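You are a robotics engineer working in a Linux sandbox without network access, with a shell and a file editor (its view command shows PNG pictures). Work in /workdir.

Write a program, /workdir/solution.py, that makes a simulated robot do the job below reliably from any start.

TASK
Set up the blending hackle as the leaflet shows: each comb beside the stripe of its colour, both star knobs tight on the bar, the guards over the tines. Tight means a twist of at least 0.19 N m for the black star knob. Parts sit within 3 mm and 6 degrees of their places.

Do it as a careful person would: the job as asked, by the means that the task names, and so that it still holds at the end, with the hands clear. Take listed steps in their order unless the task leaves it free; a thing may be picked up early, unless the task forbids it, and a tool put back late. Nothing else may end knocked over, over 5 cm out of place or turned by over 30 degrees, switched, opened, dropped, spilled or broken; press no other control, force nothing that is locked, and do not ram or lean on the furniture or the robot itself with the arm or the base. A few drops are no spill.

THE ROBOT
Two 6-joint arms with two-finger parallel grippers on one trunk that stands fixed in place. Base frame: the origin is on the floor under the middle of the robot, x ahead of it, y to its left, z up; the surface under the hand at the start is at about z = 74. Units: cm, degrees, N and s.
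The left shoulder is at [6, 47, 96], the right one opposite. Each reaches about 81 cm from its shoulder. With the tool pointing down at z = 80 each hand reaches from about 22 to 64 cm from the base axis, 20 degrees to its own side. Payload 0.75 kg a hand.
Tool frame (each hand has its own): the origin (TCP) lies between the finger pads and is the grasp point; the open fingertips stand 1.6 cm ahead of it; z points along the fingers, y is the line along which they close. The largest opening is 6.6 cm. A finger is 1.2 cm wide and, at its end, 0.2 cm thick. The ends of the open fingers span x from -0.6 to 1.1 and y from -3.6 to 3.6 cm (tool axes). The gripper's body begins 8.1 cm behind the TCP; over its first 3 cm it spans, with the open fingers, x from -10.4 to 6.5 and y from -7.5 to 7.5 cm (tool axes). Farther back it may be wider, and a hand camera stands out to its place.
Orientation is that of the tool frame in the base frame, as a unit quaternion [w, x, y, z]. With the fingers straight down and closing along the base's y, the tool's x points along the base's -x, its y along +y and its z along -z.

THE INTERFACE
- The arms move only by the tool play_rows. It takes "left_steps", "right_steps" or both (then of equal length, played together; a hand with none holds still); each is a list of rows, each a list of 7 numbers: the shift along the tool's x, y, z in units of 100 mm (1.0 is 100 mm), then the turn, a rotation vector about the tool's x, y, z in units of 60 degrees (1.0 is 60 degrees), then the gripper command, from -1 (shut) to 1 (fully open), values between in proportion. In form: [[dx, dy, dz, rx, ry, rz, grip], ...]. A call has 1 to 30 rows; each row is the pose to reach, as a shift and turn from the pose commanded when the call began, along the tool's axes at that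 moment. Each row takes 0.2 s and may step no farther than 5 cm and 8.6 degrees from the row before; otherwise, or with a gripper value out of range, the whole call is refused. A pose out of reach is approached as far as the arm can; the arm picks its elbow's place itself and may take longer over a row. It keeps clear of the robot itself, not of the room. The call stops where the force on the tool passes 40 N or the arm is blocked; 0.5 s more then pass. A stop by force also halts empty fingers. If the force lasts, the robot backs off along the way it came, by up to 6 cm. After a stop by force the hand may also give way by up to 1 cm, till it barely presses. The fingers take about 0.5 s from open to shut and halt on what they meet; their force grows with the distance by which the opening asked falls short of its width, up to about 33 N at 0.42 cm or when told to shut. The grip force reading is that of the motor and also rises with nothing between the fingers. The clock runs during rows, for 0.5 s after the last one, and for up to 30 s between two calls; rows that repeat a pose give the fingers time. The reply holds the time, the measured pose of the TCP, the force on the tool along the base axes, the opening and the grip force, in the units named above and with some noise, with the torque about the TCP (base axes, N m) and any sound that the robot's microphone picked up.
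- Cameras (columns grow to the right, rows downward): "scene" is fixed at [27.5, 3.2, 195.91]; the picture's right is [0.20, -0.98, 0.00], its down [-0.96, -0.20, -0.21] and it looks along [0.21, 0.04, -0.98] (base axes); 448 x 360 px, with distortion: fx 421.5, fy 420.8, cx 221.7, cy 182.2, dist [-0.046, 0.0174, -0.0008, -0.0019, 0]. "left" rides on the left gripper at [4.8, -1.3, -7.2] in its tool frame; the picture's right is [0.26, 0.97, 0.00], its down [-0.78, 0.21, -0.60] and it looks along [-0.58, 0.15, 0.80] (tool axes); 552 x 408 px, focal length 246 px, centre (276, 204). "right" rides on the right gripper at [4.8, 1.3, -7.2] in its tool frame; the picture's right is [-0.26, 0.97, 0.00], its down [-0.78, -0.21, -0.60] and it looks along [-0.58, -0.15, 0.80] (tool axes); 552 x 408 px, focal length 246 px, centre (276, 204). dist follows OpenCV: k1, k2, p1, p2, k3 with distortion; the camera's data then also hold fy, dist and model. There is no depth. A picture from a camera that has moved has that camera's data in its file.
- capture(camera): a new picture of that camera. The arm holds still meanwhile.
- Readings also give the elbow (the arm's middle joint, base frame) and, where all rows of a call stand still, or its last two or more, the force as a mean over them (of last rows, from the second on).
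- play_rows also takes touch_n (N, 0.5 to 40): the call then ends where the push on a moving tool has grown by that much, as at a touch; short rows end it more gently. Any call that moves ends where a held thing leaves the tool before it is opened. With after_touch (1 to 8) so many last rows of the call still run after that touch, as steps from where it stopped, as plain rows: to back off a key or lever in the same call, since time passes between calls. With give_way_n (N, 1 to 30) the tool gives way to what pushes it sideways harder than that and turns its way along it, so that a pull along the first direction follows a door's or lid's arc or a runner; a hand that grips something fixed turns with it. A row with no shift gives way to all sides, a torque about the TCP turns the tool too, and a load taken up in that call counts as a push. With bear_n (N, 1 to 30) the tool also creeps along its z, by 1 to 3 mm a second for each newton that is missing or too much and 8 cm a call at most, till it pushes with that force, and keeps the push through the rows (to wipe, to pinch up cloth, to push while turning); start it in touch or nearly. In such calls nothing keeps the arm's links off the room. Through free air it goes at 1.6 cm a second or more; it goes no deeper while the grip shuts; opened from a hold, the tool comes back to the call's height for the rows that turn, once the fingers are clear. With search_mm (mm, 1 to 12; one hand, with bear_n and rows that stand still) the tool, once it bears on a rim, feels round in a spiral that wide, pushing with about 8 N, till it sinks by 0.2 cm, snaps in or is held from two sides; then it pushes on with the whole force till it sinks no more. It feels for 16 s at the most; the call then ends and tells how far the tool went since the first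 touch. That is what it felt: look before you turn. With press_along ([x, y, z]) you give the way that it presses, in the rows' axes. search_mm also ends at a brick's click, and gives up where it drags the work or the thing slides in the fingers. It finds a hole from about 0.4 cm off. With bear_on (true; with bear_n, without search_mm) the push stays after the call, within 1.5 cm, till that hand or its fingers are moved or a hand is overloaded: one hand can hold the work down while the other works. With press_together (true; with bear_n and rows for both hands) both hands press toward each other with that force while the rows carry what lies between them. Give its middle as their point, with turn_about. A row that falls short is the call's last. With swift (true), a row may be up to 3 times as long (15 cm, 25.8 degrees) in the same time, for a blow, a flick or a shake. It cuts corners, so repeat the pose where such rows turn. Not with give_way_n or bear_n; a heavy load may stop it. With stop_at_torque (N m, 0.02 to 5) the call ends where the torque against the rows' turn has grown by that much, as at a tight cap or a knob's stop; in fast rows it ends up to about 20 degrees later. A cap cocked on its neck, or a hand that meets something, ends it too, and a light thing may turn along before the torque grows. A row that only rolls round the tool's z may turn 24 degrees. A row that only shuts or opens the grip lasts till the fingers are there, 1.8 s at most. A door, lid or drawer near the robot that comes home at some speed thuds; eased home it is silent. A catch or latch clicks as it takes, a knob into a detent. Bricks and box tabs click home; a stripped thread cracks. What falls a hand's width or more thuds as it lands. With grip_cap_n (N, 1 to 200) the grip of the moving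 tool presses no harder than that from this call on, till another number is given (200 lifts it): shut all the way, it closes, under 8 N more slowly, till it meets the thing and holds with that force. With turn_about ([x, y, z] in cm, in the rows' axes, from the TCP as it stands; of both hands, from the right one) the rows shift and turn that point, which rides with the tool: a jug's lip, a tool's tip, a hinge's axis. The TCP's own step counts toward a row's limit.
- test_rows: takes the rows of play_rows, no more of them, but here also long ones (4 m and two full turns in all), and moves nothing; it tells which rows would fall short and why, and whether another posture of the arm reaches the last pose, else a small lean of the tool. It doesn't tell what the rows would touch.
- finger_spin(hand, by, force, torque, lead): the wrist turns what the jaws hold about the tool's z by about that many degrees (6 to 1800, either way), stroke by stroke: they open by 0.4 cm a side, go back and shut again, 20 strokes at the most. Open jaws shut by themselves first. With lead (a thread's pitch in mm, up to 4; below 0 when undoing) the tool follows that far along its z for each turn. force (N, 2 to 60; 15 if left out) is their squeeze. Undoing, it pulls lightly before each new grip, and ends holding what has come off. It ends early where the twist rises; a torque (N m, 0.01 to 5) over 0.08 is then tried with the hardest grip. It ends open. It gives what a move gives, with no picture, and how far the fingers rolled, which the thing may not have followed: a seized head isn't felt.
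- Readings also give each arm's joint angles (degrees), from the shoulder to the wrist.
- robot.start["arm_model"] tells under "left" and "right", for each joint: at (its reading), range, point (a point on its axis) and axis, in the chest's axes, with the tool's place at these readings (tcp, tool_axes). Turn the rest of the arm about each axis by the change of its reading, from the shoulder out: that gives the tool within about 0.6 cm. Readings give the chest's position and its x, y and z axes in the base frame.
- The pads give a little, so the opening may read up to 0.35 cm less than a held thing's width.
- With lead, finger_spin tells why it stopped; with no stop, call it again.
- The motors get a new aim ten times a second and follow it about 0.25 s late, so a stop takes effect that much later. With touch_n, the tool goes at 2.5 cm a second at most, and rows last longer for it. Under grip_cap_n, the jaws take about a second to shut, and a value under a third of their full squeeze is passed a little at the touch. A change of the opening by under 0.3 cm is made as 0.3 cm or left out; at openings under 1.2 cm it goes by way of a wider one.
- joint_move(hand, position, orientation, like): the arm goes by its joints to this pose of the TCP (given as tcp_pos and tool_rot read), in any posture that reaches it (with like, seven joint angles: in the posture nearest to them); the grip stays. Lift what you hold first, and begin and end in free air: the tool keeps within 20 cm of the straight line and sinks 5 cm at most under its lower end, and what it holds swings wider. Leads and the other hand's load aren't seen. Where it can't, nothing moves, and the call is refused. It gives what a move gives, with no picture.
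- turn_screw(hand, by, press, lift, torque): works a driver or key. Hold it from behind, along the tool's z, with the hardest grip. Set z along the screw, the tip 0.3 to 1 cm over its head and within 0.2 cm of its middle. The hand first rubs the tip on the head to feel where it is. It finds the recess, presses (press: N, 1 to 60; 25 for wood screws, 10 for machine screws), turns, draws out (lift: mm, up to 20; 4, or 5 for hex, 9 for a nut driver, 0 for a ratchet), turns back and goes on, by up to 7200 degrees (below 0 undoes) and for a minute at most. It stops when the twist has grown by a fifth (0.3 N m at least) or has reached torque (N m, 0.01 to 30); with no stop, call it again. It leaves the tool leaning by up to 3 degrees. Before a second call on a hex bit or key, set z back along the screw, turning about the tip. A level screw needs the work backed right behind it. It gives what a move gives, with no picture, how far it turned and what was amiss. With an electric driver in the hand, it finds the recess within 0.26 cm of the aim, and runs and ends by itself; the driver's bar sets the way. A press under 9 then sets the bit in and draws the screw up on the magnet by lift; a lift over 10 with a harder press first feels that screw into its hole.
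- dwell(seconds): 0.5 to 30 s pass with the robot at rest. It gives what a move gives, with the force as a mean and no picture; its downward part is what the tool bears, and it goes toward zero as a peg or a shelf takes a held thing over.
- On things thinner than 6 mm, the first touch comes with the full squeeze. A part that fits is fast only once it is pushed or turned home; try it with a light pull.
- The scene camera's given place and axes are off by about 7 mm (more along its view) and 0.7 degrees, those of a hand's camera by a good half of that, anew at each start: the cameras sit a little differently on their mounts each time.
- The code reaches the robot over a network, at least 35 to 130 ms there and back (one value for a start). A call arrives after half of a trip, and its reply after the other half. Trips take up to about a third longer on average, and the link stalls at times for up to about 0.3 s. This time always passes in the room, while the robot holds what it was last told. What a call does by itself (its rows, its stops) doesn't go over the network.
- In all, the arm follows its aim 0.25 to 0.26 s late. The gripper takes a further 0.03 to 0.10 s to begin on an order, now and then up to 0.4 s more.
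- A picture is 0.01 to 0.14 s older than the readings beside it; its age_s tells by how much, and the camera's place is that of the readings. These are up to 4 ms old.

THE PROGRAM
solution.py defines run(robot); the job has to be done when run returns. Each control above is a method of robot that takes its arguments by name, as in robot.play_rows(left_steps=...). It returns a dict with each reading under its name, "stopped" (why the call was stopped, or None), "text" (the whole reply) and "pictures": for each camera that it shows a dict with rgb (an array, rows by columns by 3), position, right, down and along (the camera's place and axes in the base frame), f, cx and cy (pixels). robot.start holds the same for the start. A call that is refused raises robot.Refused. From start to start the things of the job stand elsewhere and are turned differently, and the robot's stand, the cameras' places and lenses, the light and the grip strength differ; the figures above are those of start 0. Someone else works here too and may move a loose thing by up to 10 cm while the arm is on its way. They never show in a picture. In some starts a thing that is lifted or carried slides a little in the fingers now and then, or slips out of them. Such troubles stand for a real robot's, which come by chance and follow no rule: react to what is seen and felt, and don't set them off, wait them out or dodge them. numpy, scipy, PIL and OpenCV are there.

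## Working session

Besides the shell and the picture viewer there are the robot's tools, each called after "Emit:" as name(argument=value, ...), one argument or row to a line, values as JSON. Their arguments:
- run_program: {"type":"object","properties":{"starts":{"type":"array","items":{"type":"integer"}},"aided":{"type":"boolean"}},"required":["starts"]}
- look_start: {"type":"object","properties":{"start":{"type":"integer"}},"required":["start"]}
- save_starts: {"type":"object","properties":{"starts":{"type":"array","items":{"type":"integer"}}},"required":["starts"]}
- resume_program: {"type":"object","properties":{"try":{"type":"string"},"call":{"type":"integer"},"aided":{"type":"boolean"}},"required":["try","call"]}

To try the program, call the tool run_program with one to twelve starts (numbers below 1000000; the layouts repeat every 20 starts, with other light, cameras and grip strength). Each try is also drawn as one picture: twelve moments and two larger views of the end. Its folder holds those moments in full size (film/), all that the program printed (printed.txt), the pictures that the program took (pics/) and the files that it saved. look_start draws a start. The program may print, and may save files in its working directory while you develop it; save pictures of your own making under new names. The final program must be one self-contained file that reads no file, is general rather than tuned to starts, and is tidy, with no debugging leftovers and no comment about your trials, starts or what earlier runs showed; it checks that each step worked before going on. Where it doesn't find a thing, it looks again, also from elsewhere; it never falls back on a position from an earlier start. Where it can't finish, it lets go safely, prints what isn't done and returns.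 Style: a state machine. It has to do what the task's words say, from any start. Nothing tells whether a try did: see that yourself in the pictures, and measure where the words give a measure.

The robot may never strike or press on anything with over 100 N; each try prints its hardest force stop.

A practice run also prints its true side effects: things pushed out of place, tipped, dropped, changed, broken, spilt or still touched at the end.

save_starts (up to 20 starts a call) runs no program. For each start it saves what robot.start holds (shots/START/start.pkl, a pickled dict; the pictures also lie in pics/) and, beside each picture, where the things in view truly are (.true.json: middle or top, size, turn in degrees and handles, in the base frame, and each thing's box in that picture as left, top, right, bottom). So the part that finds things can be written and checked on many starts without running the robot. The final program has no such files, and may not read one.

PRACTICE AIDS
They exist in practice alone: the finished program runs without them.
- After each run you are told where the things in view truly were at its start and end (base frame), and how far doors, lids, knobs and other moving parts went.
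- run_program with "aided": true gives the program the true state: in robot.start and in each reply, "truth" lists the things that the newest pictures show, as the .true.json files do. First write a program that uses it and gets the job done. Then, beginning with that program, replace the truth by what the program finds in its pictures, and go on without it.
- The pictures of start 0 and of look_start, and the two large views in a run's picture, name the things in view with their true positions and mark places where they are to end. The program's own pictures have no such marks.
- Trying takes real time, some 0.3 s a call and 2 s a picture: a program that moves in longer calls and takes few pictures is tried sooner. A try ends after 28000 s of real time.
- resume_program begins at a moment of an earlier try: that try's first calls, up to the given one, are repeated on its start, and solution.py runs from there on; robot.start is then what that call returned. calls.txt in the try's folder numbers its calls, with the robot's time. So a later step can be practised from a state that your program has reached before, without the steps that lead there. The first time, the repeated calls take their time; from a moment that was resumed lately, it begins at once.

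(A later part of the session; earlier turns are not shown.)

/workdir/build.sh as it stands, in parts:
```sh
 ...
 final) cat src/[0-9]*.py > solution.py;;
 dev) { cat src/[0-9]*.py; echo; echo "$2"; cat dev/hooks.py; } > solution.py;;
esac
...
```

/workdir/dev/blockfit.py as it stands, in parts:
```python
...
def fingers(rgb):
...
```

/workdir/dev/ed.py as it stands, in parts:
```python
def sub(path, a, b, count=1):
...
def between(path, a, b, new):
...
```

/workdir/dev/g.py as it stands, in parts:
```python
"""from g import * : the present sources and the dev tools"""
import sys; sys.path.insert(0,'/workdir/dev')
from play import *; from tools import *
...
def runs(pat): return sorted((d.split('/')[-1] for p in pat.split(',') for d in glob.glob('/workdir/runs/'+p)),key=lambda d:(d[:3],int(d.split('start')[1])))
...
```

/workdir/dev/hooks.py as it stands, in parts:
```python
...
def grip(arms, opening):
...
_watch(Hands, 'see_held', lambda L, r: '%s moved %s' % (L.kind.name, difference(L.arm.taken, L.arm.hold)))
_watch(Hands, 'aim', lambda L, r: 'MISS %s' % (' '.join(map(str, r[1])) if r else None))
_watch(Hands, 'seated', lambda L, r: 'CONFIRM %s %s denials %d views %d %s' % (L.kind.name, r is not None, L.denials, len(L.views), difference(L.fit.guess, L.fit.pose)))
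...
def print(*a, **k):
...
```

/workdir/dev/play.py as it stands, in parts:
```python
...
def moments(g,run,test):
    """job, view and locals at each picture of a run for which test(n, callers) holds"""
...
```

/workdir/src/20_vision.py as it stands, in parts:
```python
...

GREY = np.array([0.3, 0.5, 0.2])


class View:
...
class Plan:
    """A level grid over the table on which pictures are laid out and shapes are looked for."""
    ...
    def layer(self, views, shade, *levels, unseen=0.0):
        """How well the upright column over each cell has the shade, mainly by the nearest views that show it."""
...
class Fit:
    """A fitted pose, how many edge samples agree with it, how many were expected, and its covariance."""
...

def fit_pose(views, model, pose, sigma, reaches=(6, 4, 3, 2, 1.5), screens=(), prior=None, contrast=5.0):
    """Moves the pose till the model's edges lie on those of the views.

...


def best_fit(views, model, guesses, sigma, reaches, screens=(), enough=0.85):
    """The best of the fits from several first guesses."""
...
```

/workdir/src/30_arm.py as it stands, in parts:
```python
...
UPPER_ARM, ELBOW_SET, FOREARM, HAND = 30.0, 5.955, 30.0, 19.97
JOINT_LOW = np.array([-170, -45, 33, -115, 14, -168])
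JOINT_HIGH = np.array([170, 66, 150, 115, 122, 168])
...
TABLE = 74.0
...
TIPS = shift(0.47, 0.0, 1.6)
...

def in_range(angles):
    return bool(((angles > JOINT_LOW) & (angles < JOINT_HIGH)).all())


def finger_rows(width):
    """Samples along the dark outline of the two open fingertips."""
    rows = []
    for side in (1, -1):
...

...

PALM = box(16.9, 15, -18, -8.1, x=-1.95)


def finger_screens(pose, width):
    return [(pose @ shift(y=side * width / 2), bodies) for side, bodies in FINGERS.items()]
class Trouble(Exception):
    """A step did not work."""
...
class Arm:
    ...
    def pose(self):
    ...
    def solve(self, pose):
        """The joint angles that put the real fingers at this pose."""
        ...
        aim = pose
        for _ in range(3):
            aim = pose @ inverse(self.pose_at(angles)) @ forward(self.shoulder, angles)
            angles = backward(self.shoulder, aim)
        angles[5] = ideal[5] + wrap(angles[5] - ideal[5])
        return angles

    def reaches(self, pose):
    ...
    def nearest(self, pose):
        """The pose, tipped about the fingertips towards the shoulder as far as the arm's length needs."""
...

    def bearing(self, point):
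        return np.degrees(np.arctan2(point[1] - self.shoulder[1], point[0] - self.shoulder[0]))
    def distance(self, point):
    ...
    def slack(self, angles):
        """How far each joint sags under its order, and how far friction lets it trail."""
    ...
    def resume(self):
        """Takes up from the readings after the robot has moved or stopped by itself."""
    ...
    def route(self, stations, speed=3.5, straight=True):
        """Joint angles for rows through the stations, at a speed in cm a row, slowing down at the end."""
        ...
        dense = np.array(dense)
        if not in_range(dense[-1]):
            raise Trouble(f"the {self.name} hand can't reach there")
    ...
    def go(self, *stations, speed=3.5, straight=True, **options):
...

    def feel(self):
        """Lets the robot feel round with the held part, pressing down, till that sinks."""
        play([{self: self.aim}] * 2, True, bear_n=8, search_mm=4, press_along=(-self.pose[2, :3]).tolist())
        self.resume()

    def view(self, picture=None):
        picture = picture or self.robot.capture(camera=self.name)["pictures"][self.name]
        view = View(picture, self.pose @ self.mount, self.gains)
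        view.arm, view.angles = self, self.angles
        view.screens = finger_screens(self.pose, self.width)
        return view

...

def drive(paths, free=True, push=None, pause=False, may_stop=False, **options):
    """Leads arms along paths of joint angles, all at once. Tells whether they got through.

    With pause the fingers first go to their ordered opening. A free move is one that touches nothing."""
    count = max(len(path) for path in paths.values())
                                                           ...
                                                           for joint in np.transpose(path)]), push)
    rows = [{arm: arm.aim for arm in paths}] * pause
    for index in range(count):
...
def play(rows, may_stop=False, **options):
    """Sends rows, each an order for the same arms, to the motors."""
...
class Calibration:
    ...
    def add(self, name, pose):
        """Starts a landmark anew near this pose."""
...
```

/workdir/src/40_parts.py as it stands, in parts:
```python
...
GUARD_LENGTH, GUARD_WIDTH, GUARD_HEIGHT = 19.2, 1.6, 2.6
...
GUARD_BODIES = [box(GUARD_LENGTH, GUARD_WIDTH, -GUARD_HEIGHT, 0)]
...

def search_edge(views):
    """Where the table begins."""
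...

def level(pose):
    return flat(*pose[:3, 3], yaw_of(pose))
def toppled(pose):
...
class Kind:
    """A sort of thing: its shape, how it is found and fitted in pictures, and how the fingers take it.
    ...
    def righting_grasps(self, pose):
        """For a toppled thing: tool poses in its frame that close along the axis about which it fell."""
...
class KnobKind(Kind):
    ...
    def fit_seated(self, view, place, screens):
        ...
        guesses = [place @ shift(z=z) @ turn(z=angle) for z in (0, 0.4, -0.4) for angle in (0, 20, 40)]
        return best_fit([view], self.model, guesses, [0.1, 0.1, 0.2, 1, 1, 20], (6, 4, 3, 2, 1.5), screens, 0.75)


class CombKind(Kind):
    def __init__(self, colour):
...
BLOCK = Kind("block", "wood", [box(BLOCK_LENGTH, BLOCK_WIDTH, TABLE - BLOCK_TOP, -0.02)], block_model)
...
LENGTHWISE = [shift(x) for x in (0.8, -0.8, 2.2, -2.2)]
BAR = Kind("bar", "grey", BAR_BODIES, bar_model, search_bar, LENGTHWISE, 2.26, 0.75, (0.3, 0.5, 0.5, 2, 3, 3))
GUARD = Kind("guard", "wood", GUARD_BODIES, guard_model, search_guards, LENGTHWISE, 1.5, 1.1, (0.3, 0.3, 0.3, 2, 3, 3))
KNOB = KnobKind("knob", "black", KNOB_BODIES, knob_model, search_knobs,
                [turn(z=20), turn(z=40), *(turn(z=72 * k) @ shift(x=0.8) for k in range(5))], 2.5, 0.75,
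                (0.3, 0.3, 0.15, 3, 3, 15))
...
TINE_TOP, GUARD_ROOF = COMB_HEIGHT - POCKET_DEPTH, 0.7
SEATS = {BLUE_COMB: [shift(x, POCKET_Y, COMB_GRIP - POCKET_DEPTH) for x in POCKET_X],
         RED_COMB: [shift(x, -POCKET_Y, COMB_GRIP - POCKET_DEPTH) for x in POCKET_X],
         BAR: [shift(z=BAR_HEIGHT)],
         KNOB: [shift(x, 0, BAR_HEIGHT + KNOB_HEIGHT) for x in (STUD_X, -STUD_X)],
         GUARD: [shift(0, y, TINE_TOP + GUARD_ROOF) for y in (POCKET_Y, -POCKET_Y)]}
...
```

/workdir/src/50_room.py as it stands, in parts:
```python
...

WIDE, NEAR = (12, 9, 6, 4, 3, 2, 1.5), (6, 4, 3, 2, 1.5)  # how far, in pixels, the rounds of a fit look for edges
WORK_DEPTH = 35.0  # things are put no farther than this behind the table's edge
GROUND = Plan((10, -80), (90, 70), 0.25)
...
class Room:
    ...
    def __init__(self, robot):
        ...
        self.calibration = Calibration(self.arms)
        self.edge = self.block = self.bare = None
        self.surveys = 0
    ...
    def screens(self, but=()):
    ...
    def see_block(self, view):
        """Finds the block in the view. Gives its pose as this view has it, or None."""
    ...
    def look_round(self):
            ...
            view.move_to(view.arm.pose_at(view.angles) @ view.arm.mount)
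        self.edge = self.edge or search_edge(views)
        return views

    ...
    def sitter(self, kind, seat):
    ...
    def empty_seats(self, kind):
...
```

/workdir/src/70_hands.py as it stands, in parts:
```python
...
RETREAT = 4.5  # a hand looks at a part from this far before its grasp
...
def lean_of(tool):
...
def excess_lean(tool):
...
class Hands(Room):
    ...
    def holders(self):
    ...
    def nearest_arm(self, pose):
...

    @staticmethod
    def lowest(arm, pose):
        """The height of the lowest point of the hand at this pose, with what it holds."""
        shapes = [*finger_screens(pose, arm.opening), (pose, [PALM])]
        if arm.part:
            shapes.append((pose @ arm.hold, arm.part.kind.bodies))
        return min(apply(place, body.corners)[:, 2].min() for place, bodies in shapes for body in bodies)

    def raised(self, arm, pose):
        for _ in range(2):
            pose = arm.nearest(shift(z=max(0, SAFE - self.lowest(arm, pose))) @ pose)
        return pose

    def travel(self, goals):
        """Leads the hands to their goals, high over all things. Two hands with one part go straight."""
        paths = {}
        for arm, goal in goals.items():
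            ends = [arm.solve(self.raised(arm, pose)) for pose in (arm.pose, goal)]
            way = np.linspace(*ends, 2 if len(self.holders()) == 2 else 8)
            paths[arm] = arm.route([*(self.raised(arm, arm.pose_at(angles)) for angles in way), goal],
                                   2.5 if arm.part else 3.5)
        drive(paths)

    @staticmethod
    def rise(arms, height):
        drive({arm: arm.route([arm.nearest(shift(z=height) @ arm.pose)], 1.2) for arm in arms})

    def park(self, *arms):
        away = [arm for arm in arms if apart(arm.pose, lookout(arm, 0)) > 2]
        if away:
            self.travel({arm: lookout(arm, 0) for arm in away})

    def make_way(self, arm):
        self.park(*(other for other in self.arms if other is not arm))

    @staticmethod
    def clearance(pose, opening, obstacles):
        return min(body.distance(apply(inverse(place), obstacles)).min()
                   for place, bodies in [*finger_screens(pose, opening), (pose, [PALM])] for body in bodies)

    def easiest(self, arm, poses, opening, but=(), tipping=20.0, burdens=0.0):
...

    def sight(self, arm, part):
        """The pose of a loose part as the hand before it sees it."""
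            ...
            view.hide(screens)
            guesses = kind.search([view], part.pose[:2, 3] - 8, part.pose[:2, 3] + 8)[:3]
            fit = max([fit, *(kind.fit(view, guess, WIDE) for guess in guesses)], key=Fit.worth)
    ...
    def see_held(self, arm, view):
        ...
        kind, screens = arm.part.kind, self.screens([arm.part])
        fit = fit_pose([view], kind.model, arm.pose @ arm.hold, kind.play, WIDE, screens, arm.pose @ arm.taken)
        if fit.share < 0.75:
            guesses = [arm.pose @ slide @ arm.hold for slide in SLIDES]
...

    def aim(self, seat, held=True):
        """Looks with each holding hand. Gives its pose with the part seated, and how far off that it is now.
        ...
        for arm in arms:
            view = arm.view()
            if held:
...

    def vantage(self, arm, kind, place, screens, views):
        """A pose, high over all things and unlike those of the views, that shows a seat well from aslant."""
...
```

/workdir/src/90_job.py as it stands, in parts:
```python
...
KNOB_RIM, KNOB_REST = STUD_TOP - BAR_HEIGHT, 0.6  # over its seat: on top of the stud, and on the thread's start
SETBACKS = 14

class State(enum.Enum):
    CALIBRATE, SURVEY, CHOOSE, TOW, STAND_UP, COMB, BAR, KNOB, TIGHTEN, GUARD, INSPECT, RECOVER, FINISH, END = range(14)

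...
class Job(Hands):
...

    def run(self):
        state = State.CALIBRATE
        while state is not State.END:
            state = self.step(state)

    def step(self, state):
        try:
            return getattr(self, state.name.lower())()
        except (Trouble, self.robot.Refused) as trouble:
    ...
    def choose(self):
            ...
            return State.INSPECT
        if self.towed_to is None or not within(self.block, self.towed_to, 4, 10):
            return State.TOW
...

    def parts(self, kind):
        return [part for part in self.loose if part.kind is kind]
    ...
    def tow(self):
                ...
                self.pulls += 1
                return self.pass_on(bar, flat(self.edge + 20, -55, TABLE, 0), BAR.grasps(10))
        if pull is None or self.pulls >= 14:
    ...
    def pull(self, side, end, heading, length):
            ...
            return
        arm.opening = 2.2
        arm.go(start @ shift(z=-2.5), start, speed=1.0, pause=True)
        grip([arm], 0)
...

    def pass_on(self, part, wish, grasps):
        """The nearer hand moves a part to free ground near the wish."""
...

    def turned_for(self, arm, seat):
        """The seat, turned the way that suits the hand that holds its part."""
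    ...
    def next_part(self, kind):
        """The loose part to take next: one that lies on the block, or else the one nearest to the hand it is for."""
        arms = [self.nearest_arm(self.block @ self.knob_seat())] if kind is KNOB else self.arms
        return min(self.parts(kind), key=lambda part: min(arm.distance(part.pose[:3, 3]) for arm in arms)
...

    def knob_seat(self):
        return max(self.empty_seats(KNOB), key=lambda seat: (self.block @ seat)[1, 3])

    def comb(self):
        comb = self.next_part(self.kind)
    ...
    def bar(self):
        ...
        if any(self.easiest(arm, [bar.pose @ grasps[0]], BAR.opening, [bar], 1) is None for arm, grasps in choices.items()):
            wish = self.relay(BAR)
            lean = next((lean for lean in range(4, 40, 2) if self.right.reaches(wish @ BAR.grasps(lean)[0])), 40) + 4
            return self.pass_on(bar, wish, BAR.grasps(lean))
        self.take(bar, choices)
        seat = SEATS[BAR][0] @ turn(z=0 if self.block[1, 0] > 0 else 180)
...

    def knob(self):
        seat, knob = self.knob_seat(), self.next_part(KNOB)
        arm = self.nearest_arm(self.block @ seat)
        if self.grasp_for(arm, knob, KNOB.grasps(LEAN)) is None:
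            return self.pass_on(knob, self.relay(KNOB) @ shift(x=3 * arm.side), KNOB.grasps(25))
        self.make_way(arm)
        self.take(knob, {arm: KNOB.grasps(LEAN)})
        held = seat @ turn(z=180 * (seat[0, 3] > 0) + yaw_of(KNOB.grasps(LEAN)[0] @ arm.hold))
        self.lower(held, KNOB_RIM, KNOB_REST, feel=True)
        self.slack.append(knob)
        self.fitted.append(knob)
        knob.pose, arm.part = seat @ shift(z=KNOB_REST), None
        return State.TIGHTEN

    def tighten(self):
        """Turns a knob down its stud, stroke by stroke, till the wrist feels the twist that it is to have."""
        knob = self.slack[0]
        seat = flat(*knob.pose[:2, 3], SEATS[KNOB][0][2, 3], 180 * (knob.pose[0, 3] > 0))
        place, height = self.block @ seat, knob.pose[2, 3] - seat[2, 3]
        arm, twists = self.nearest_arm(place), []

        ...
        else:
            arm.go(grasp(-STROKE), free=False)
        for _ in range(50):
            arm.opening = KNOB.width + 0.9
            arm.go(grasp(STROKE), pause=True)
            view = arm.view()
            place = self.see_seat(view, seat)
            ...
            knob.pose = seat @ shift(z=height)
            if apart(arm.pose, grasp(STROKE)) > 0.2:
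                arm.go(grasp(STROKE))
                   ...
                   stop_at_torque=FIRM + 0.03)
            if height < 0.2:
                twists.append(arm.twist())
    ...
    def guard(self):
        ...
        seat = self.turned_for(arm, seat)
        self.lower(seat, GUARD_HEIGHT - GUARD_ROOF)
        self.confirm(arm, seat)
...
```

View /workdir/tmp/a.png

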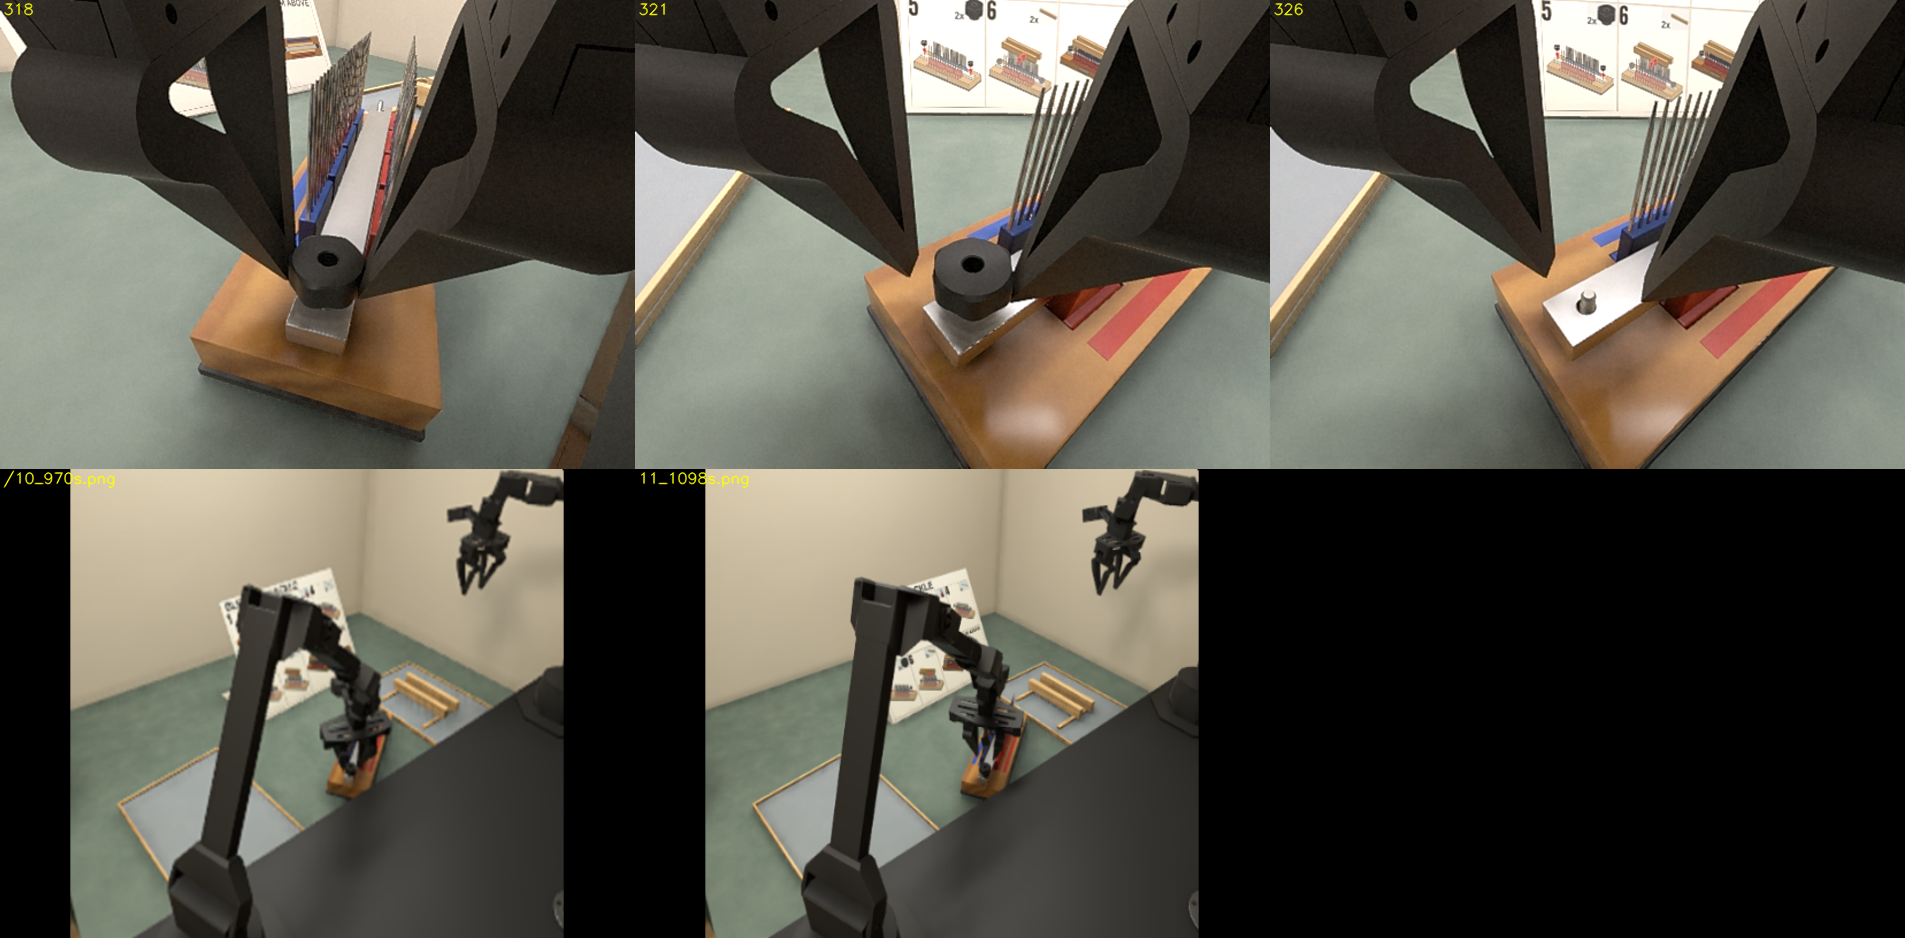

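```bash
cd /workdir && rm -rf src_v3 && cp -r src src_v3 && cat > tmp/e1.py <<'E'
import sys; sys.path.insert(0,'/workdir/dev')
from ed import *
A='src/30_arm.py'
sub(A,'''def in_range(angles):
    return bool(((angles > JOINT_LOW) & (angles < JOINT_HIGH)).all())''','''def in_range(angles, spare=0.0):
    return bool(((angles > JOINT_LOW - spare) & (angles < JOINT_HIGH + spare)).all())''')
sub(A,'if not in_range(dense[-1]):','if not in_range(dense[-1], 3.5):')
sub(A,'''

PALM = box(16.9, 15, -18, -8.1, x=-1.95)
''','''PALM, WRIST = box(16.9, 15, -18, -8.1, x=-1.95), prism(5.5, -24, -18, 8)
''')
sub(A,'''    def bearing(self, point):''','''    def swung(self, point, offset):
        """The pose, turned about the wrist so that a point of the tool shifts by a small offset."""
        wrist = apply(self.pose, [0, 0, -HAND])
        lever = apply(self.pose, point) - wrist
        return shift(*wrist) @ turn(*np.degrees(np.cross(lever, offset) / (lever @ lever))) @ shift(*-wrist) @ self.pose

    def bearing(self, point):''')
between(A,'    def feel(self):','    def view(','''    def feel(self):
        """Lets the robot feel round with the held part, pressing down, till that sinks.

        A search that runs out leaves the motors' aim unknown, so it is ended with a stop by touch."""
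        down = -self.pose[2, :3]
        unknown = play([{self: self.aim}] * 2, True, bear_n=8, search_mm=4, press_along=down.tolist())
        self.resume()
        if unknown and self.go(shift(z=-2.5) @ self.pose, speed=0.2, free=False, may_stop=True, touch_n=1):
            raise Trouble(f"the {self.name} hand feels nothing under it")

''')
sub(A,'def drive(paths, free=True, push=None, pause=False, may_stop=False, **options):','def drive(paths, free=True, push=None, may_stop=False, **options):')
sub(A,'With pause the fingers first go to their ordered opening. A free move is one that touches nothing."""','A free move is one that touches nothing; push is the force that the fingertips are to exert."""')
sub(A,'rows = [{arm: arm.aim for arm in paths}] * pause','rows = []')

P='src/40_parts.py'
between(P,'def search_edge(views):','def level(','''def search_border(views, low, high, axis):
    """Where the table begins, going along a base axis."""
    plan = Plan(low, high, 0.25)
    table = np.sum([np.clip(plan.layer([view], "table", TABLE), -0.3, 1) for view in views], (0, 2 - axis))
    rise = np.convolve(table, np.repeat([1, -1], 8), "same")
    return low[axis] + plan.cell * (7.5 + rise[8:-8].argmax())


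''')
sub(P,'''class CombKind(Kind):''','''class GuardKind(Kind):
    def fit_seated(self, view, place, screens):
        """Its slot has play, so it may sit shifted or rolled."""
        guesses = [place @ shift(z=-GUARD_HEIGHT) @ turn(x=roll) @ shift(z=GUARD_HEIGHT) for roll in (0, 6, -6)]
        return best_fit([view], self.model, guesses, [0.3, 0.2, 0.05, 5, 0.3, 0.7], NEAR, screens, 0.95)


class CombKind(Kind):''')
sub(P,'GUARD = Kind("guard", "wood", GUARD_BODIES, guard_model, search_guards, LENGTHWISE, 1.5, 1.1, (0.3, 0.3, 0.3, 2, 3, 3))',
 'GUARD = GuardKind("guard", "wood", GUARD_BODIES, guard_model, search_guards, LENGTHWISE, 1.5, 1.1,\n                  (0.3, 0.05, 0.3, 0.5, 3, 1.5))')
sub(P,"(6, 4, 3, 2, 1.5), screens, 0.75)","NEAR, screens, 0.75)")
R='src/50_room.py'
sub(R,'WIDE, NEAR = (12, 9, 6, 4, 3, 2, 1.5), (6, 4, 3, 2, 1.5)  # how far, in pixels, the rounds of a fit look for edges\n','')
sub('src/20_vision.py','GREY = np.array([0.3, 0.5, 0.2])\n','GREY = np.array([0.3, 0.5, 0.2])\nWIDE, NEAR = (12, 9, 6, 4, 3, 2, 1.5), (6, 4, 3, 2, 1.5)  # how far, in pixels, the rounds of a fit look for edges\n')
sub('src/20_vision.py','reaches=(6, 4, 3, 2, 1.5), screens','reaches=NEAR, screens')
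sub(R,'self.edge = self.block = self.bare = None','self.edge = self.wall = None  # the table\'s front edge, and its right end\n        self.block = self.bare = None')
sub(R,'        self.edge = self.edge or search_edge(views)\n','''        self.edge = self.edge or search_border(views, (12, -45), (48, 45), 0)
        self.wall = self.wall or search_border(views, (self.edge + 2, -82), (self.edge + 36, -54), 1)
''')
E
python tmp/e1.py && cat > tmp/w1.py <<'E'
import sys; sys.path.insert(0,'/workdir/dev')
from g import *
for run in runs('023_*,022_start1,022_start5,022_start9'):
    V=[v for j,v,l in moments(g,run,lambda n,c:n<=16 and 'look_round' in c)] if run!='023_start10' else None
    if not V: continue
    e=search_border(V,(12,-45),(48,45),0); print(run,len(V),e,search_border(V,(e+2,-82),(e+36,-54),1))
for run in ['022_start1','023_start6']:
    for j,v,loc in moments(g,run,lambda n,c: n>600 and ('guard' in c or 'inspect' in c or 'lower' in c or 'confirm' in c or 'review' in c)):
        if v.chain[0]=='seated':
            b=j.see_block(v)
            for seat in SEATS[GUARD]:
                f=GUARD.fit_seated(v,b@seat,j.screens([BLOCK,j.sitter(GUARD,seat),*j.loose]))
                if f.share>.5: print(run,v.n,'seat',seat[1,3],'%.2f'%f.share,f.count,difference(b@seat@shift(z=-1.3),f.pose@shift(z=-1.3)))
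        elif v.arm.part and v.arm.part.kind is GUARD:
            a=v.arm; f=fit_pose([v],GUARD.model,a.pose@a.taken,GUARD.play,WIDE,j.screens([a.part]),a.pose@a.taken); print('   held',v.n,'%.2f'%f.share,f.count,difference(a.taken,inverse(a.pose)@f.pose))
E
python tmp/w1.py
```

```text
022_start1 8 22.125 -61.875
022_start5 8 27.375 -62.125
022_start9 8 22.375 -62.875
023_start0 8 32.375 -62.625
023_start2 8 32.125 -69.375
023_start3 8 27.375 -62.625
023_start4 8 26.875 -63.125
023_start6 8 21.875 -63.125
023_start7 8 27.125 -62.125
023_start8 8 32.125 -62.625
023_start11 8 17.125 -63.375
023_start13 8 27.125 -66.375
   held 678 0.97 120 [-0.06 -0.    0.11 -0.49  0.22  0.18]
   held 680 0.87 111 [ 0.08 -0.08  0.35 -0.44 -1.03 -0.27]
   held 682 0.98 122 [-0.06 -0.    0.12 -0.47  0.09  0.13]
   held 684 0.89 113 [ 0.05 -0.06  0.3  -0.44 -0.85 -0.21]
   held 686 0.95 119 [-0.06 -0.    0.1  -0.19 -0.31  0.05]
   held 697 0.94 117 [-0.01  0.03  0.14 -0.85  0.11 -0.17]
   held 699 0.80 100 [ 0.11 -0.08  0.52 -0.7   0.2  -0.07]
   held 701 0.87 108 [ 0.05 -0.05  0.41 -0.3   0.65  0.14]
   held 703 0.96 120 [ 0.03 -0.01  0.31 -0.68  0.33  0.03]
   held 705 0.90 112 [ 0.04 -0.03  0.34 -0.51  0.42  0.06]
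   held 707 0.94 118 [ 0.03 -0.01  0.29 -0.6   0.23  0.06]
   held 637 0.97 109 [ 0.    0.    0.07 -0.09  0.16  0.26]
   held 639 0.86 100 [-0.   -0.05 -0.12 -0.29 -3.19  0.31]
   held 641 0.94 109 [-0.02 -0.02 -0.2  -0.06 -3.41  0.23]
   held 643 0.91 106 [ 0.03 -0.05  0.01 -0.41 -2.8   0.06]
   held 645 0.92 108 [ 0.05 -0.07  0.15 -0.55 -1.86  0.12]
   held 647 0.95 111 [ 0.01 -0.01  0.05 -0.11 -1.09  0.12]
   held 649 0.92 108 [ 0.04 -0.04  0.15 -0.47 -0.91  0.16]
   held 652 0.96 112 [ 0.01 -0.01  0.04 -0.07 -1.13  0.12]
023_start6 656 seat 1.7 0.86 145 [-0.07  0.1  -0.02 -8.8   0.28  0.25]
023_start6 656 seat -1.7 0.57 74 [-0.   -0.16 -0.01  9.26  0.03 -0.25]
023_start6 658 seat 1.7 0.95 121 [-0.19  0.07  0.01 -9.67  0.04 -0.09]
023_start6 677 seat 1.7 0.96 182 [-0.11  0.13 -0.02 -9.73 -0.05 -0.08]
023_start6 677 seat -1.7 0.51 96 [  0.02   0.16   0.04 -14.63   0.13  -0.04]
023_start6 679 seat 1.7 0.98 174 [-0.08  0.15 -0.06 -9.51 -0.09 -0.05]
023_start6 679 seat -1.7 0.73 63 [-0.   -0.32 -0.02  2.03  0.01  0.01]
   held 686 0.77 107 [-0.05 -0.    0.56 -0.33  1.51  0.19]
   held 688 0.71 99 [-0.04 -0.    0.55 -0.24  1.53  0.22]
   held 690 0.86 158 [ 0.04  0.06 -0.21  1.57  0.06 -0.14]
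   held 692 0.89 175 [-0.01 -0.01  0.05 -1.72  0.17  0.06]
   held 694 0.89 166 [ 0.    0.   -0.01  0.49 -0.01  0.02]
   held 696 0.83 152 [ 0.04  0.05 -0.17  1.9  -0.04 -0.12]
   held 698 0.94 175 [ 0.    0.   -0.02  0.82 -0.04  0.01]
023_start6 702 seat 1.7 0.75 120 [-0.08 -0.09  0.06  5.09  0.24 -0.03]
023_start6 702 seat -1.7 0.67 118 [ 0.05  0.2  -0.04 -8.59 -0.13 -0.23]
023_start6 704 seat 1.7 0.96 167 [-0.05 -0.   -0.04  7.77 -0.14 -0.02]
```

```bash
cd /workdir && cat > tmp/w2.py <<'E'
import sys; sys.path.insert(0,'/workdir/dev')
from g import *
for run in ['022_start1','023_start6']:
    for j,v,loc in moments(g,run,lambda n,c: n>630):
        if v.arm.part and v.arm.part.kind is GUARD:
            a=v.arm; o=[]
            for R in ((3,2,1.5),NEAR,WIDE):
                f=fit_pose([v],GUARD.model,a.pose@a.taken,GUARD.play,R,j.screens([a.part]),a.pose@a.taken); d=difference(a.taken,inverse(a.pose)@f.pose); o.append('%.2f %3d x%5.2f z%5.2f p%5.1f'%(f.share,f.count,d[0],d[2],d[4]))
            print('   held',v.n,' | '.join(o))
        elif run=='022_start1' and not v.arm.part:
            b=j.see_block(v)
            for seat in SEATS[GUARD] if b is not None else ():
                f=GUARD.fit_seated(v,b@seat,j.screens([BLOCK,j.sitter(GUARD,seat),*j.loose]))
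                if f.share>.75 and f.count>30: print(run,v.n,v.chain,'seat',seat[1,3],'%.2f'%f.share,f.count,difference(b@seat@shift(z=-1.3),f.pose@shift(z=-1.3)))
E
python tmp/w2.py
```

```text
   held 678 0.97 120 x-0.06 z 0.11 p  0.2 | 0.97 120 x-0.06 z 0.11 p  0.2 | 0.97 120 x-0.06 z 0.11 p  0.2
   held 680 0.98 122 x-0.05 z 0.15 p  0.1 | 0.98 122 x-0.05 z 0.14 p  0.1 | 0.87 111 x 0.08 z 0.35 p -1.0
   held 682 0.98 122 x-0.06 z 0.12 p  0.1 | 0.98 122 x-0.06 z 0.12 p  0.1 | 0.98 122 x-0.06 z 0.12 p  0.1
   held 684 0.98 121 x-0.06 z 0.12 p  0.1 | 0.98 121 x-0.06 z 0.12 p  0.1 | 0.89 113 x 0.05 z 0.30 p -0.9
   held 686 0.95 119 x-0.06 z 0.10 p -0.3 | 0.95 119 x-0.06 z 0.10 p -0.3 | 0.95 119 x-0.06 z 0.10 p -0.3
022_start1 690 ['confirm', 'guard', 'step', '_step2'] seat 1.7 0.97 99 [-0.11  0.05 -0.    0.79 -0.    0.27]
   held 697 0.94 117 x-0.01 z 0.14 p  0.1 | 0.94 117 x-0.01 z 0.14 p  0.1 | 0.94 117 x-0.01 z 0.14 p  0.1
   held 699 0.80  99 x-0.01 z 0.14 p  0.0 | 0.81 100 x 0.05 z 0.41 p  0.6 | 0.80 100 x 0.11 z 0.52 p  0.2
   held 701 0.85 106 x 0.04 z 0.36 p  0.5 | 0.86 107 x 0.05 z 0.41 p  0.7 | 0.87 108 x 0.05 z 0.41 p  0.7
   held 703 0.96 121 x 0.03 z 0.31 p  0.3 | 0.95 119 x 0.03 z 0.31 p  0.3 | 0.96 120 x 0.03 z 0.31 p  0.3
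   held 705 0.90 112 x 0.04 z 0.34 p  0.4 | 0.89 111 x 0.04 z 0.34 p  0.4 | 0.90 112 x 0.04 z 0.34 p  0.4
   held 707 0.93 117 x 0.02 z 0.27 p  0.1 | 0.93 117 x 0.03 z 0.30 p  0.2 | 0.94 118 x 0.03 z 0.29 p  0.2
022_start1 711 ['confirm', 'guard', 'step', '_step2'] seat 1.7 0.77 48 [ 0.09 -0.15  0.03 -4.34  0.04 -0.4 ]
022_start1 711 ['confirm', 'guard', 'step', '_step2'] seat -1.7 0.92 107 [-0.04  0.05  0.05 -0.5  -0.1  -0.36]
   held 637 0.97 109 x 0.00 z 0.06 p  0.2 | 0.97 110 x 0.00 z 0.07 p  0.2 | 0.97 109 x 0.00 z 0.07 p  0.2
   held 639 0.86 102 x 0.01 z-0.16 p -4.5 | 0.85  99 x 0.00 z-0.11 p -3.2 | 0.86 100 x-0.00 z-0.12 p -3.2
   held 641 0.93 110 x-0.03 z-0.25 p -3.8 | 0.94 109 x-0.02 z-0.20 p -3.4 | 0.94 109 x-0.02 z-0.20 p -3.4
   held 643 0.91 106 x 0.01 z-0.04 p -2.9 | 0.92 107 x 0.03 z 0.01 p -2.8 | 0.91 106 x 0.03 z 0.01 p -2.8
   held 645 0.89 104 x 0.02 z 0.04 p -2.2 | 0.91 106 x 0.05 z 0.14 p -1.9 | 0.92 108 x 0.05 z 0.15 p -1.9
   held 647 0.95 111 x 0.01 z 0.05 p -1.1 | 0.95 111 x 0.01 z 0.05 p -1.1 | 0.95 111 x 0.01 z 0.05 p -1.1
   held 649 0.87 102 x 0.01 z 0.05 p -1.1 | 0.92 108 x 0.04 z 0.15 p -0.9 | 0.92 108 x 0.04 z 0.15 p -0.9
   held 652 0.97 113 x 0.01 z 0.04 p -1.1 | 0.96 112 x 0.01 z 0.04 p -1.1 | 0.96 112 x 0.01 z 0.04 p -1.1
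   held 686 0.78 108 x-0.05 z 0.56 p  1.5 | 0.79 110 x-0.05 z 0.56 p  1.5 | 0.77 107 x-0.05 z 0.56 p  1.5
   held 688 0.71 100 x-0.04 z 0.55 p  1.5 | 0.71  99 x-0.04 z 0.55 p  1.5 | 0.71  99 x-0.04 z 0.55 p  1.5
   held 690 0.88 161 x 0.01 z-0.03 p -0.1 | 0.92 115 x 0.06 z-0.31 p  0.2 | 0.86 158 x 0.04 z-0.21 p  0.1
   held 692 0.90 170 x-0.00 z 0.02 p  0.0 | 0.89 175 x-0.01 z 0.05 p  0.2 | 0.89 175 x-0.01 z 0.05 p  0.2
   held 694 0.88 165 x-0.00 z 0.00 p  0.0 | 0.88 165 x-0.00 z 0.00 p  0.0 | 0.89 166 x 0.00 z-0.01 p -0.0
   held 696 0.86 160 x 0.01 z-0.03 p -0.1 | 0.83 153 x 0.04 z-0.21 p  0.0 | 0.83 152 x 0.04 z-0.17 p -0.0
   held 698 0.94 175 x 0.00 z-0.02 p -0.0 | 0.94 174 x 0.00 z-0.02 p -0.0 | 0.94 175 x 0.00 z-0.02 p -0.0
```

```bash
cd /workdir && cat > tmp/e2.py <<'E'
import sys; sys.path.insert(0,'/workdir/dev')
from ed import *
P='src/40_parts.py'
sub(P,'''        """Its slot has play, so it may sit shifted or rolled."""
        guesses = [place @ shift(z=-GUARD_HEIGHT) @ turn(x=roll) @ shift(z=GUARD_HEIGHT) for roll in (0, 6, -6)]
        return best_fit([view], self.model, guesses, [0.3, 0.2, 0.05, 5, 0.3, 0.7], NEAR, screens, 0.95)''',
'''        """Its slot has play, so it may sit shifted or rolled. Its long edges are easily mistaken for others."""
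        guesses = [place @ shift(z=-GUARD_HEIGHT) @ turn(x=roll) @ shift(z=GUARD_HEIGHT) for roll in (0, 6, -6)]
        fit = best_fit([view], self.model, guesses, [0.3, 0.2, 0.05, 5, 0.3, 0.7], NEAR, screens, 0.95)
        fit.share *= fit.share > 0.8 and within(place @ shift(*self.middle), fit.pose @ shift(*self.middle), 0.25, 4.5)
        return fit''')
H='src/70_hands.py'
between(H,'    @staticmethod\n    def clearance','    def sight(','''    def clearance(self, pose, opening, obstacles):
        """How far the hand keeps from the obstacles and from the wall at the table's right end."""
        shapes = [*finger_screens(pose, opening), (pose, [PALM, WRIST])]
        return min(min(body.distance(apply(inverse(place), obstacles)).min(),
                       apply(place, body.corners)[:, 1].min() - self.wall + 1)
                   for place, bodies in shapes for body in bodies)

    def easiest(self, arm, poses, opening, but=(), tipping=20.0, burdens=0.0):
        """The number of the tool pose that suits best, or None. The hand may be tipped so far to reach it."""
        obstacles, costs = self.obstacles(but), []
        for wanted in poses:
            pose = arm.nearest(wanted)
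            angles, tipped = arm.solve(pose), np.linalg.norm(difference(wanted, pose)[3:])
            pitch, spin = angles[4:]
            costs.append(np.inf)
            if in_range(angles) and tipped <= tipping and abs(spin) < 150:
                gap = min(self.clearance(shift(z=z) @ pose, opening, obstacles) for z in (0, 1.5, 3))
                costs[-1] = (tipped / 8 + abs(spin) / 90 + abs(spin - arm.angles[5]) / 300 + max(22 - pitch, 0) / 8
                             + 6 * max(0.7 - gap, 0))
        return int(np.argmin(np.add(costs, burdens))) if min(costs) < 12 else None

    def grasp_for(self, arm, part, grasps):
        """The best of the grasps; a hand that is before the part already likes to stay as it is.

        A toppled part has its own grasps, of which those are best that let it be stood up."""
        burdens = 0.0
        if toppled(part.pose):
            grasps = part.kind.righting_grasps(part.pose)
            burdens = np.array([abs(excess_lean(grasp)) / 8 + (lean_of(grasp) ** 2 + lean_of(part.pose @ grasp) ** 2) / 2000
                                for grasp in grasps])
        poses = [part.pose @ grasp for grasp in grasps]
        if np.linalg.norm(arm.tips - part.pose[:3, 3]) < 2 * RETREAT:
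            burdens = burdens + np.array([np.linalg.norm(difference(arm.pose, pose)[3:]) / 25 for pose in poses])
        best = self.easiest(arm, poses, part.kind.opening, [part], burdens=burdens)
        return None if best is None else grasps[best]

    def grasps_towards(self, arm, part, wish):
        """Grasps that can take the part, with about the lean that the hand needs to reach the wish, or None."""
        kind, leans = part.kind, range(8, 41, 4)
        needed = next((lean for lean in leans if any(arm.reaches(wish @ grasp) for grasp in kind.grasps(lean))), 40)
        for lean in sorted(leans, key=lambda lean: abs(lean - needed - 3)):
            if self.grasp_for(arm, part, kind.grasps(lean)) is not None:
                return kind.grasps(lean)
        return None

''')
sub(H,'part.pose[:2, 3] - 8, part.pose[:2, 3] + 8','part.pose[:2, 3] - 11, part.pose[:2, 3] + 11')
sub(H,'''        fit = fit_pose([view], kind.model, arm.pose @ arm.hold, kind.play, WIDE, screens, arm.pose @ arm.taken)
''','''        fit = max((fit_pose([view], kind.model, arm.pose @ arm.hold, kind.play, reaches, screens, arm.pose @ arm.taken)
                   for reaches in (WIDE[-3:], WIDE)), key=Fit.worth)
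''')
between(H,'    def aim(','    def vantage(','''    @staticmethod
    def foot(arm):
        """The point of the held part's underside that lies under the fingertips, in the tool's frame."""
        return apply(arm.hold, [*apply(inverse(arm.hold), TIPS[:3, 3])[:2], -arm.part.kind.height])

    def aim(self, seat):
        """Looks with each holding hand, and gives the pose that it would have with the part seated.

        A part in two hands pivots in their fingers, so there each hand keeps its lean and minds its own end,
        and what they disagree on lengthwise is shared."""
        goals, arms = {}, self.holders()
        for arm in arms:
            view = arm.view()
            self.see_held(arm, view)
            place, foot = self.see_seat(view, seat), self.foot(arm)
            goal = place @ inverse(arm.hold if len(arms) == 1 else arm.taken)
            goals[arm] = shift(*apply(place @ inverse(arm.hold), foot) - apply(goal, foot)) @ goal
        misses = {arm: self.miss(arm, goal) @ place[:3, 0] for arm, goal in goals.items()}
        shared = np.mean(list(misses.values()))
        return {arm: shift(*(misses[arm] - shared) * place[:3, 0]) @ goal for arm, goal in goals.items()}

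    def miss(self, arm, goal):
        return apply(arm.pose, self.foot(arm)) - apply(goal, self.foot(arm))

    def centre(self, goals):
        """Brings the held part right over its goal with the wrists alone, whose joints stick the least.

        Gives the goals straight under the poses that the hands then have."""
        for _ in range(5):
            steps = {arm: (-self.miss(arm, goal) * [1, 1, 0], difference(arm.pose, goal)[5]) for arm, goal in goals.items()}
            if all(np.linalg.norm(offset) < 0.045 and abs(spin) < 0.5 for offset, spin in steps.values()):
                break
            drive({arm: arm.route([arm.swung(self.foot(arm), offset) @ turn(z=spin)])
                   for arm, (offset, spin) in steps.items()})
        return {arm: shift(z=-self.miss(arm, goal)[2]) @ arm.pose for arm, goal in goals.items()}

    def lower(self, seat, rim, rest=0.0, feel=False, twist=0.0):
        """Lowers the held part into its seat, from over the rim that it has to pass, to where it comes to rest.

        With feel, a hand that is left on the rim again feels round for the way in. Past the rim it is twisted so far."""
        def move(targets, heights, speed, **options):
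            drive({arm: arm.route([arm.nearest(shift(z=z) @ target) for z in heights], speed)
                   for arm, target in targets.items()}, **options)

        def sinks(targets, depth, feeling):
            move(targets, [depth], 0.4, free=False)
            limit = max(min((rim + rest) / 2, rest + 0.45), depth + 0.35)
            for arm, goal in goals.items():
                if feeling and self.miss(arm, goal)[2] > limit:
                    arm.feel()
                    grip(goals, 0)
            return all(self.miss(arm, goal)[2] < limit for arm, goal in goals.items())

        self.travel({arm: self.raised(arm, self.block @ seat @ inverse(arm.hold)) for arm in self.holders()})
        goals = self.aim(seat)
        move(goals, [max(min(self.miss(*goal)[2] for goal in goals.items()) - 1, rim + 1), rim + 1], 1.5)
        for attempt in range(6):
            for _ in range(5):
                goals = self.aim(seat)
                if all(np.linalg.norm(self.miss(*goal) - [0, 0, rim + 0.3]) < 0.3 for goal in goals.items()):
                    break
                move(goals, [rim + 0.3], 0.5)
            twisted = {arm: goal @ arm.hold @ turn(z=twist) @ inverse(arm.hold) for arm, goal in goals.items()}
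            if sinks(self.centre(goals), max(rim - 0.6, rest - 0.2), feel and attempt > 1):
                if rim - 0.6 < rest - 0.2 or sinks(twisted, rest - 0.2, feel and attempt > 1):
                    return
            move(goals, [rim + 0.7], 0.6)
        raise Trouble(f"the {self.holders()[0].part.kind.name} does not go into its place")

''')
J='src/90_job.py'
sub(J,'SETBACKS = 14','''GUARD_TWIST = 2.0  # this wedges a guard level between the ends of its row of tines
EASY_REACH = 57.0  # this far from its shoulder a hand still reaches the table upright
SETBACKS, MOST_STEPS = 14, 160''')
sub(J,'TOW, STAND_UP, COMB','STAGE, TOW, COMB')
between(J,'    def run(self):','    def step(','''    def run(self):
        state = State.CALIBRATE
        for count in itertools.count():
            state = self.step(state if count < MOST_STEPS else State.FINISH)
            if state is State.END:
                break

''')
between(J,'        if self.towed_to is None or not','    def parts(','''        if self.parts(KNOB) and not self.knob_at_hand() and not self.slack and (self.kind is KNOB or self.setbacks < 2):
            return State.STAGE
        if self.towed_to is None or not within(self.block, self.towed_to, 4, 10):
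            return State.TOW
        if self.slack:
            return State.TIGHTEN
        if not self.parts(self.kind):
            raise Trouble(f"no {self.kind.name} is to be seen")
        return STEPS[self.kind]

''')
sub(J,'return self.pass_on(bar, flat(self.edge + 20, -55, TABLE, 0), BAR.grasps(10))','return self.pass_on(self.nearest_arm(bar.pose), bar, flat(self.edge + 20, self.wall + 8, TABLE, 0))')
sub(J,'''        arm.opening = 2.2
        arm.go(start @ shift(z=-2.5), start, speed=1.0, pause=True)''','''        grip([arm], 2.2)
        arm.go(start @ shift(z=-2.5), start, speed=1.0)''')
between(J,'    def pass_on(','    def turned_for(','''    def pass_on(self, arm, part, wish):
        """Moves a part to free ground near the wish."""
        grasps = self.grasps_towards(arm, part, wish)
        if grasps is None:
            raise Trouble(f"the fingers can't get at the {part.kind.name}")
        self.make_way(arm)
        self.take(part, {arm: grasps})
        self.put_down(wish)
        return State.CHOOSE

    def knob_arm(self):
        """The hand that is to fit the next knob. Each serves the stud on its side, the left one first."""
        seats = self.empty_seats(KNOB)
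        return self.left if len(seats) > 1 else self.nearest_arm(self.block @ seats[0])

    def knob_at_hand(self):
        arm, knob = self.knob_arm(), self.next_part(KNOB)
        return (arm.distance(knob.pose[:3, 3]) < EASY_REACH and arm.side * knob.pose[1, 3] > 22 and not toppled(knob.pose)
                and self.grasp_for(arm, knob, KNOB.grasps(LEAN)) is not None)

    def stage(self):
        """One step towards having the next knob upright beside the hand that is to fit it.

        That is done early, since the hands pass it to each other where the block and its tines will be."""
        arm, knob = self.knob_arm(), self.next_part(KNOB)
        beside = flat(self.edge + 8, 52 * arm.side, TABLE + KNOB.height, 0)
        if self.grasps_towards(arm, knob, beside):
            return self.pass_on(arm, knob, beside)
        between = flat(self.edge + 5, 0, TABLE + KNOB.height, 0) if self.towed_to is None else self.relay(KNOB)
        return self.pass_on(self.right if arm is self.left else self.left, knob, shift(y=2 * arm.side) @ between)

''')
sub(J,'arms = [self.nearest_arm(self.block @ self.knob_seat())] if kind is KNOB else self.arms','arms = [self.knob_arm()] if kind is KNOB else self.arms')
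between(J,'    def knob_seat(','    def comb(','')
between(J,'            wish = self.relay(BAR)','        self.take(bar, choices)','''            return self.pass_on(self.nearest_arm(bar.pose), bar, self.relay(BAR))
''')
between(J,'    def knob(self):','    def tighten(','''    def knob(self):
        arm, knob = self.knob_arm(), self.next_part(KNOB)
        seat = max(self.empty_seats(KNOB), key=lambda seat: arm.side * (self.block @ seat)[1, 3])
        self.make_way(arm)
        self.take(knob, {arm: KNOB.grasps(LEAN)})
        held = seat @ turn(z=180 * (seat[0, 3] > 0) + yaw_of(KNOB.grasps(LEAN)[0] @ arm.hold))
        self.lower(held, KNOB_RIM, KNOB_REST, feel=True)
        self.stroke(arm, arm.pose @ arm.hold @ turn(z=-STROKE) @ inverse(arm.hold), KNOB_REST)
        self.slack.append(knob)
        self.fitted.append(knob)
        knob.pose, arm.part = seat @ shift(z=KNOB_REST), None
        return State.TIGHTEN

    @staticmethod
    def stroke(arm, goal, height):
        """Turns the knob in the fingers. While it is high on its thread they press it down, lest it be lifted off."""
        arm.go(goal, speed=1.2 if height < 0.12 else 3.5, free=False, push=np.array([0, 0, -4.0 * (height > 0.3)]),
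               may_stop=True, stop_at_torque=FIRM + 0.03)

''')
between(J,'''        else:
            arm.go(grasp(-STROKE), free=False)''','            view = arm.view()','''        for _ in range(50):
            grip([arm], KNOB.width + 0.9)
            arm.go(grasp(STROKE))
''')
between(J,'            if apart(arm.pose, grasp(STROKE)) > 0.2:','            if height < 0.2:','''            for _ in range(3):
                if not within(arm.pose, grasp(STROKE), 0.3, 5):
                    arm.go(grasp(STROKE))
            grip([arm], 0)
            self.stroke(arm, grasp(-STROKE), height)
''')
sub(J,'self.lower(seat, GUARD_HEIGHT - GUARD_ROOF)','self.lower(seat, GUARD_HEIGHT - GUARD_ROOF, 0.1, twist=GUARD_TWIST)')
sub('dev/hooks.py',"lambda L, r: 'MISS %s' % (' '.join(map(str, r[1])) if r else None))","lambda L, r: 'MISS %s' % (' '.join(str(L.self.miss(*x)) for x in r.items()) + (' split %.2f' % np.ptp(list(L.misses.values()))) * (len(r) > 1) if r else None))\n_watch(Hands, 'centre', lambda L, r: 'CENTRE %d %s' % (L._, ' '.join(str(L.self.miss(*x)) for x in L.goals.items())))\n_watch(Hands, 'lower', lambda L, r: 'LOWER %s attempt %d %s' % (L.self.holders()[0].part.kind.name, L.attempt, ' '.join(str(L.self.miss(*x)) for x in L.goals.items())))")
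E
python tmp/e2.py && ./build.sh dev "STOP = lambda j, s: j.setbacks > 3 or max(a.reply['clock'] for a in j.arms) > 1900" && sed -n '/def tighten/,/def guard/p' src/90_job.py
```

```text
    def tighten(self):
        """Turns a knob down its stud, stroke by stroke, till the wrist feels the twist that it is to have."""
        knob = self.slack[0]
        seat = flat(*knob.pose[:2, 3], SEATS[KNOB][0][2, 3], 180 * (knob.pose[0, 3] > 0))
        place, height = self.block @ seat, knob.pose[2, 3] - seat[2, 3]
        arm, twists = self.nearest_arm(place), []

        def grasp(angle):
            return arm.nearest(place @ shift(z=height) @ turn(z=angle) @ KNOB.grasps(LEAN)[0])

        if arm.opening > 0:
            self.make_way(arm)
            arm.opening = KNOB.opening
            self.travel({arm: arm.nearest(shift(z=3) @ grasp(0))})
            place = self.see_seat(arm.view(), seat)
            arm.go(grasp(0), speed=1.0)
        for _ in range(50):
            grip([arm], KNOB.width + 0.9)
            arm.go(grasp(STROKE))
            view = arm.view()
            place = self.see_seat(view, seat)
            fit = KNOB.fit_seated(view, place @ shift(z=height), self.screens([knob]))
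            if fit.share < 0.45:
                raise Trouble("the knob is not on its stud")
            height = difference(place, fit.pose)[2]
            knob.pose = seat @ shift(z=height)
            for _ in range(3):
                if not within(arm.pose, grasp(STROKE), 0.3, 5):
                    arm.go(grasp(STROKE))
            grip([arm], 0)
            self.stroke(arm, grasp(-STROKE), height)
            if height < 0.2:
                twists.append(arm.twist())
                if twists[-1] >= FIRM or np.greater(twists, TIGHT).sum() >= 4:
                    self.slack.remove(knob)
                    break
        grip([arm], KNOB.width + 0.9)
        arm.go(grasp(0))
        self.rise([arm], 3)
        if knob in self.slack:
            raise Trouble("the knob does not get tight")
        return State.CHOOSE

    def guard(self):
```

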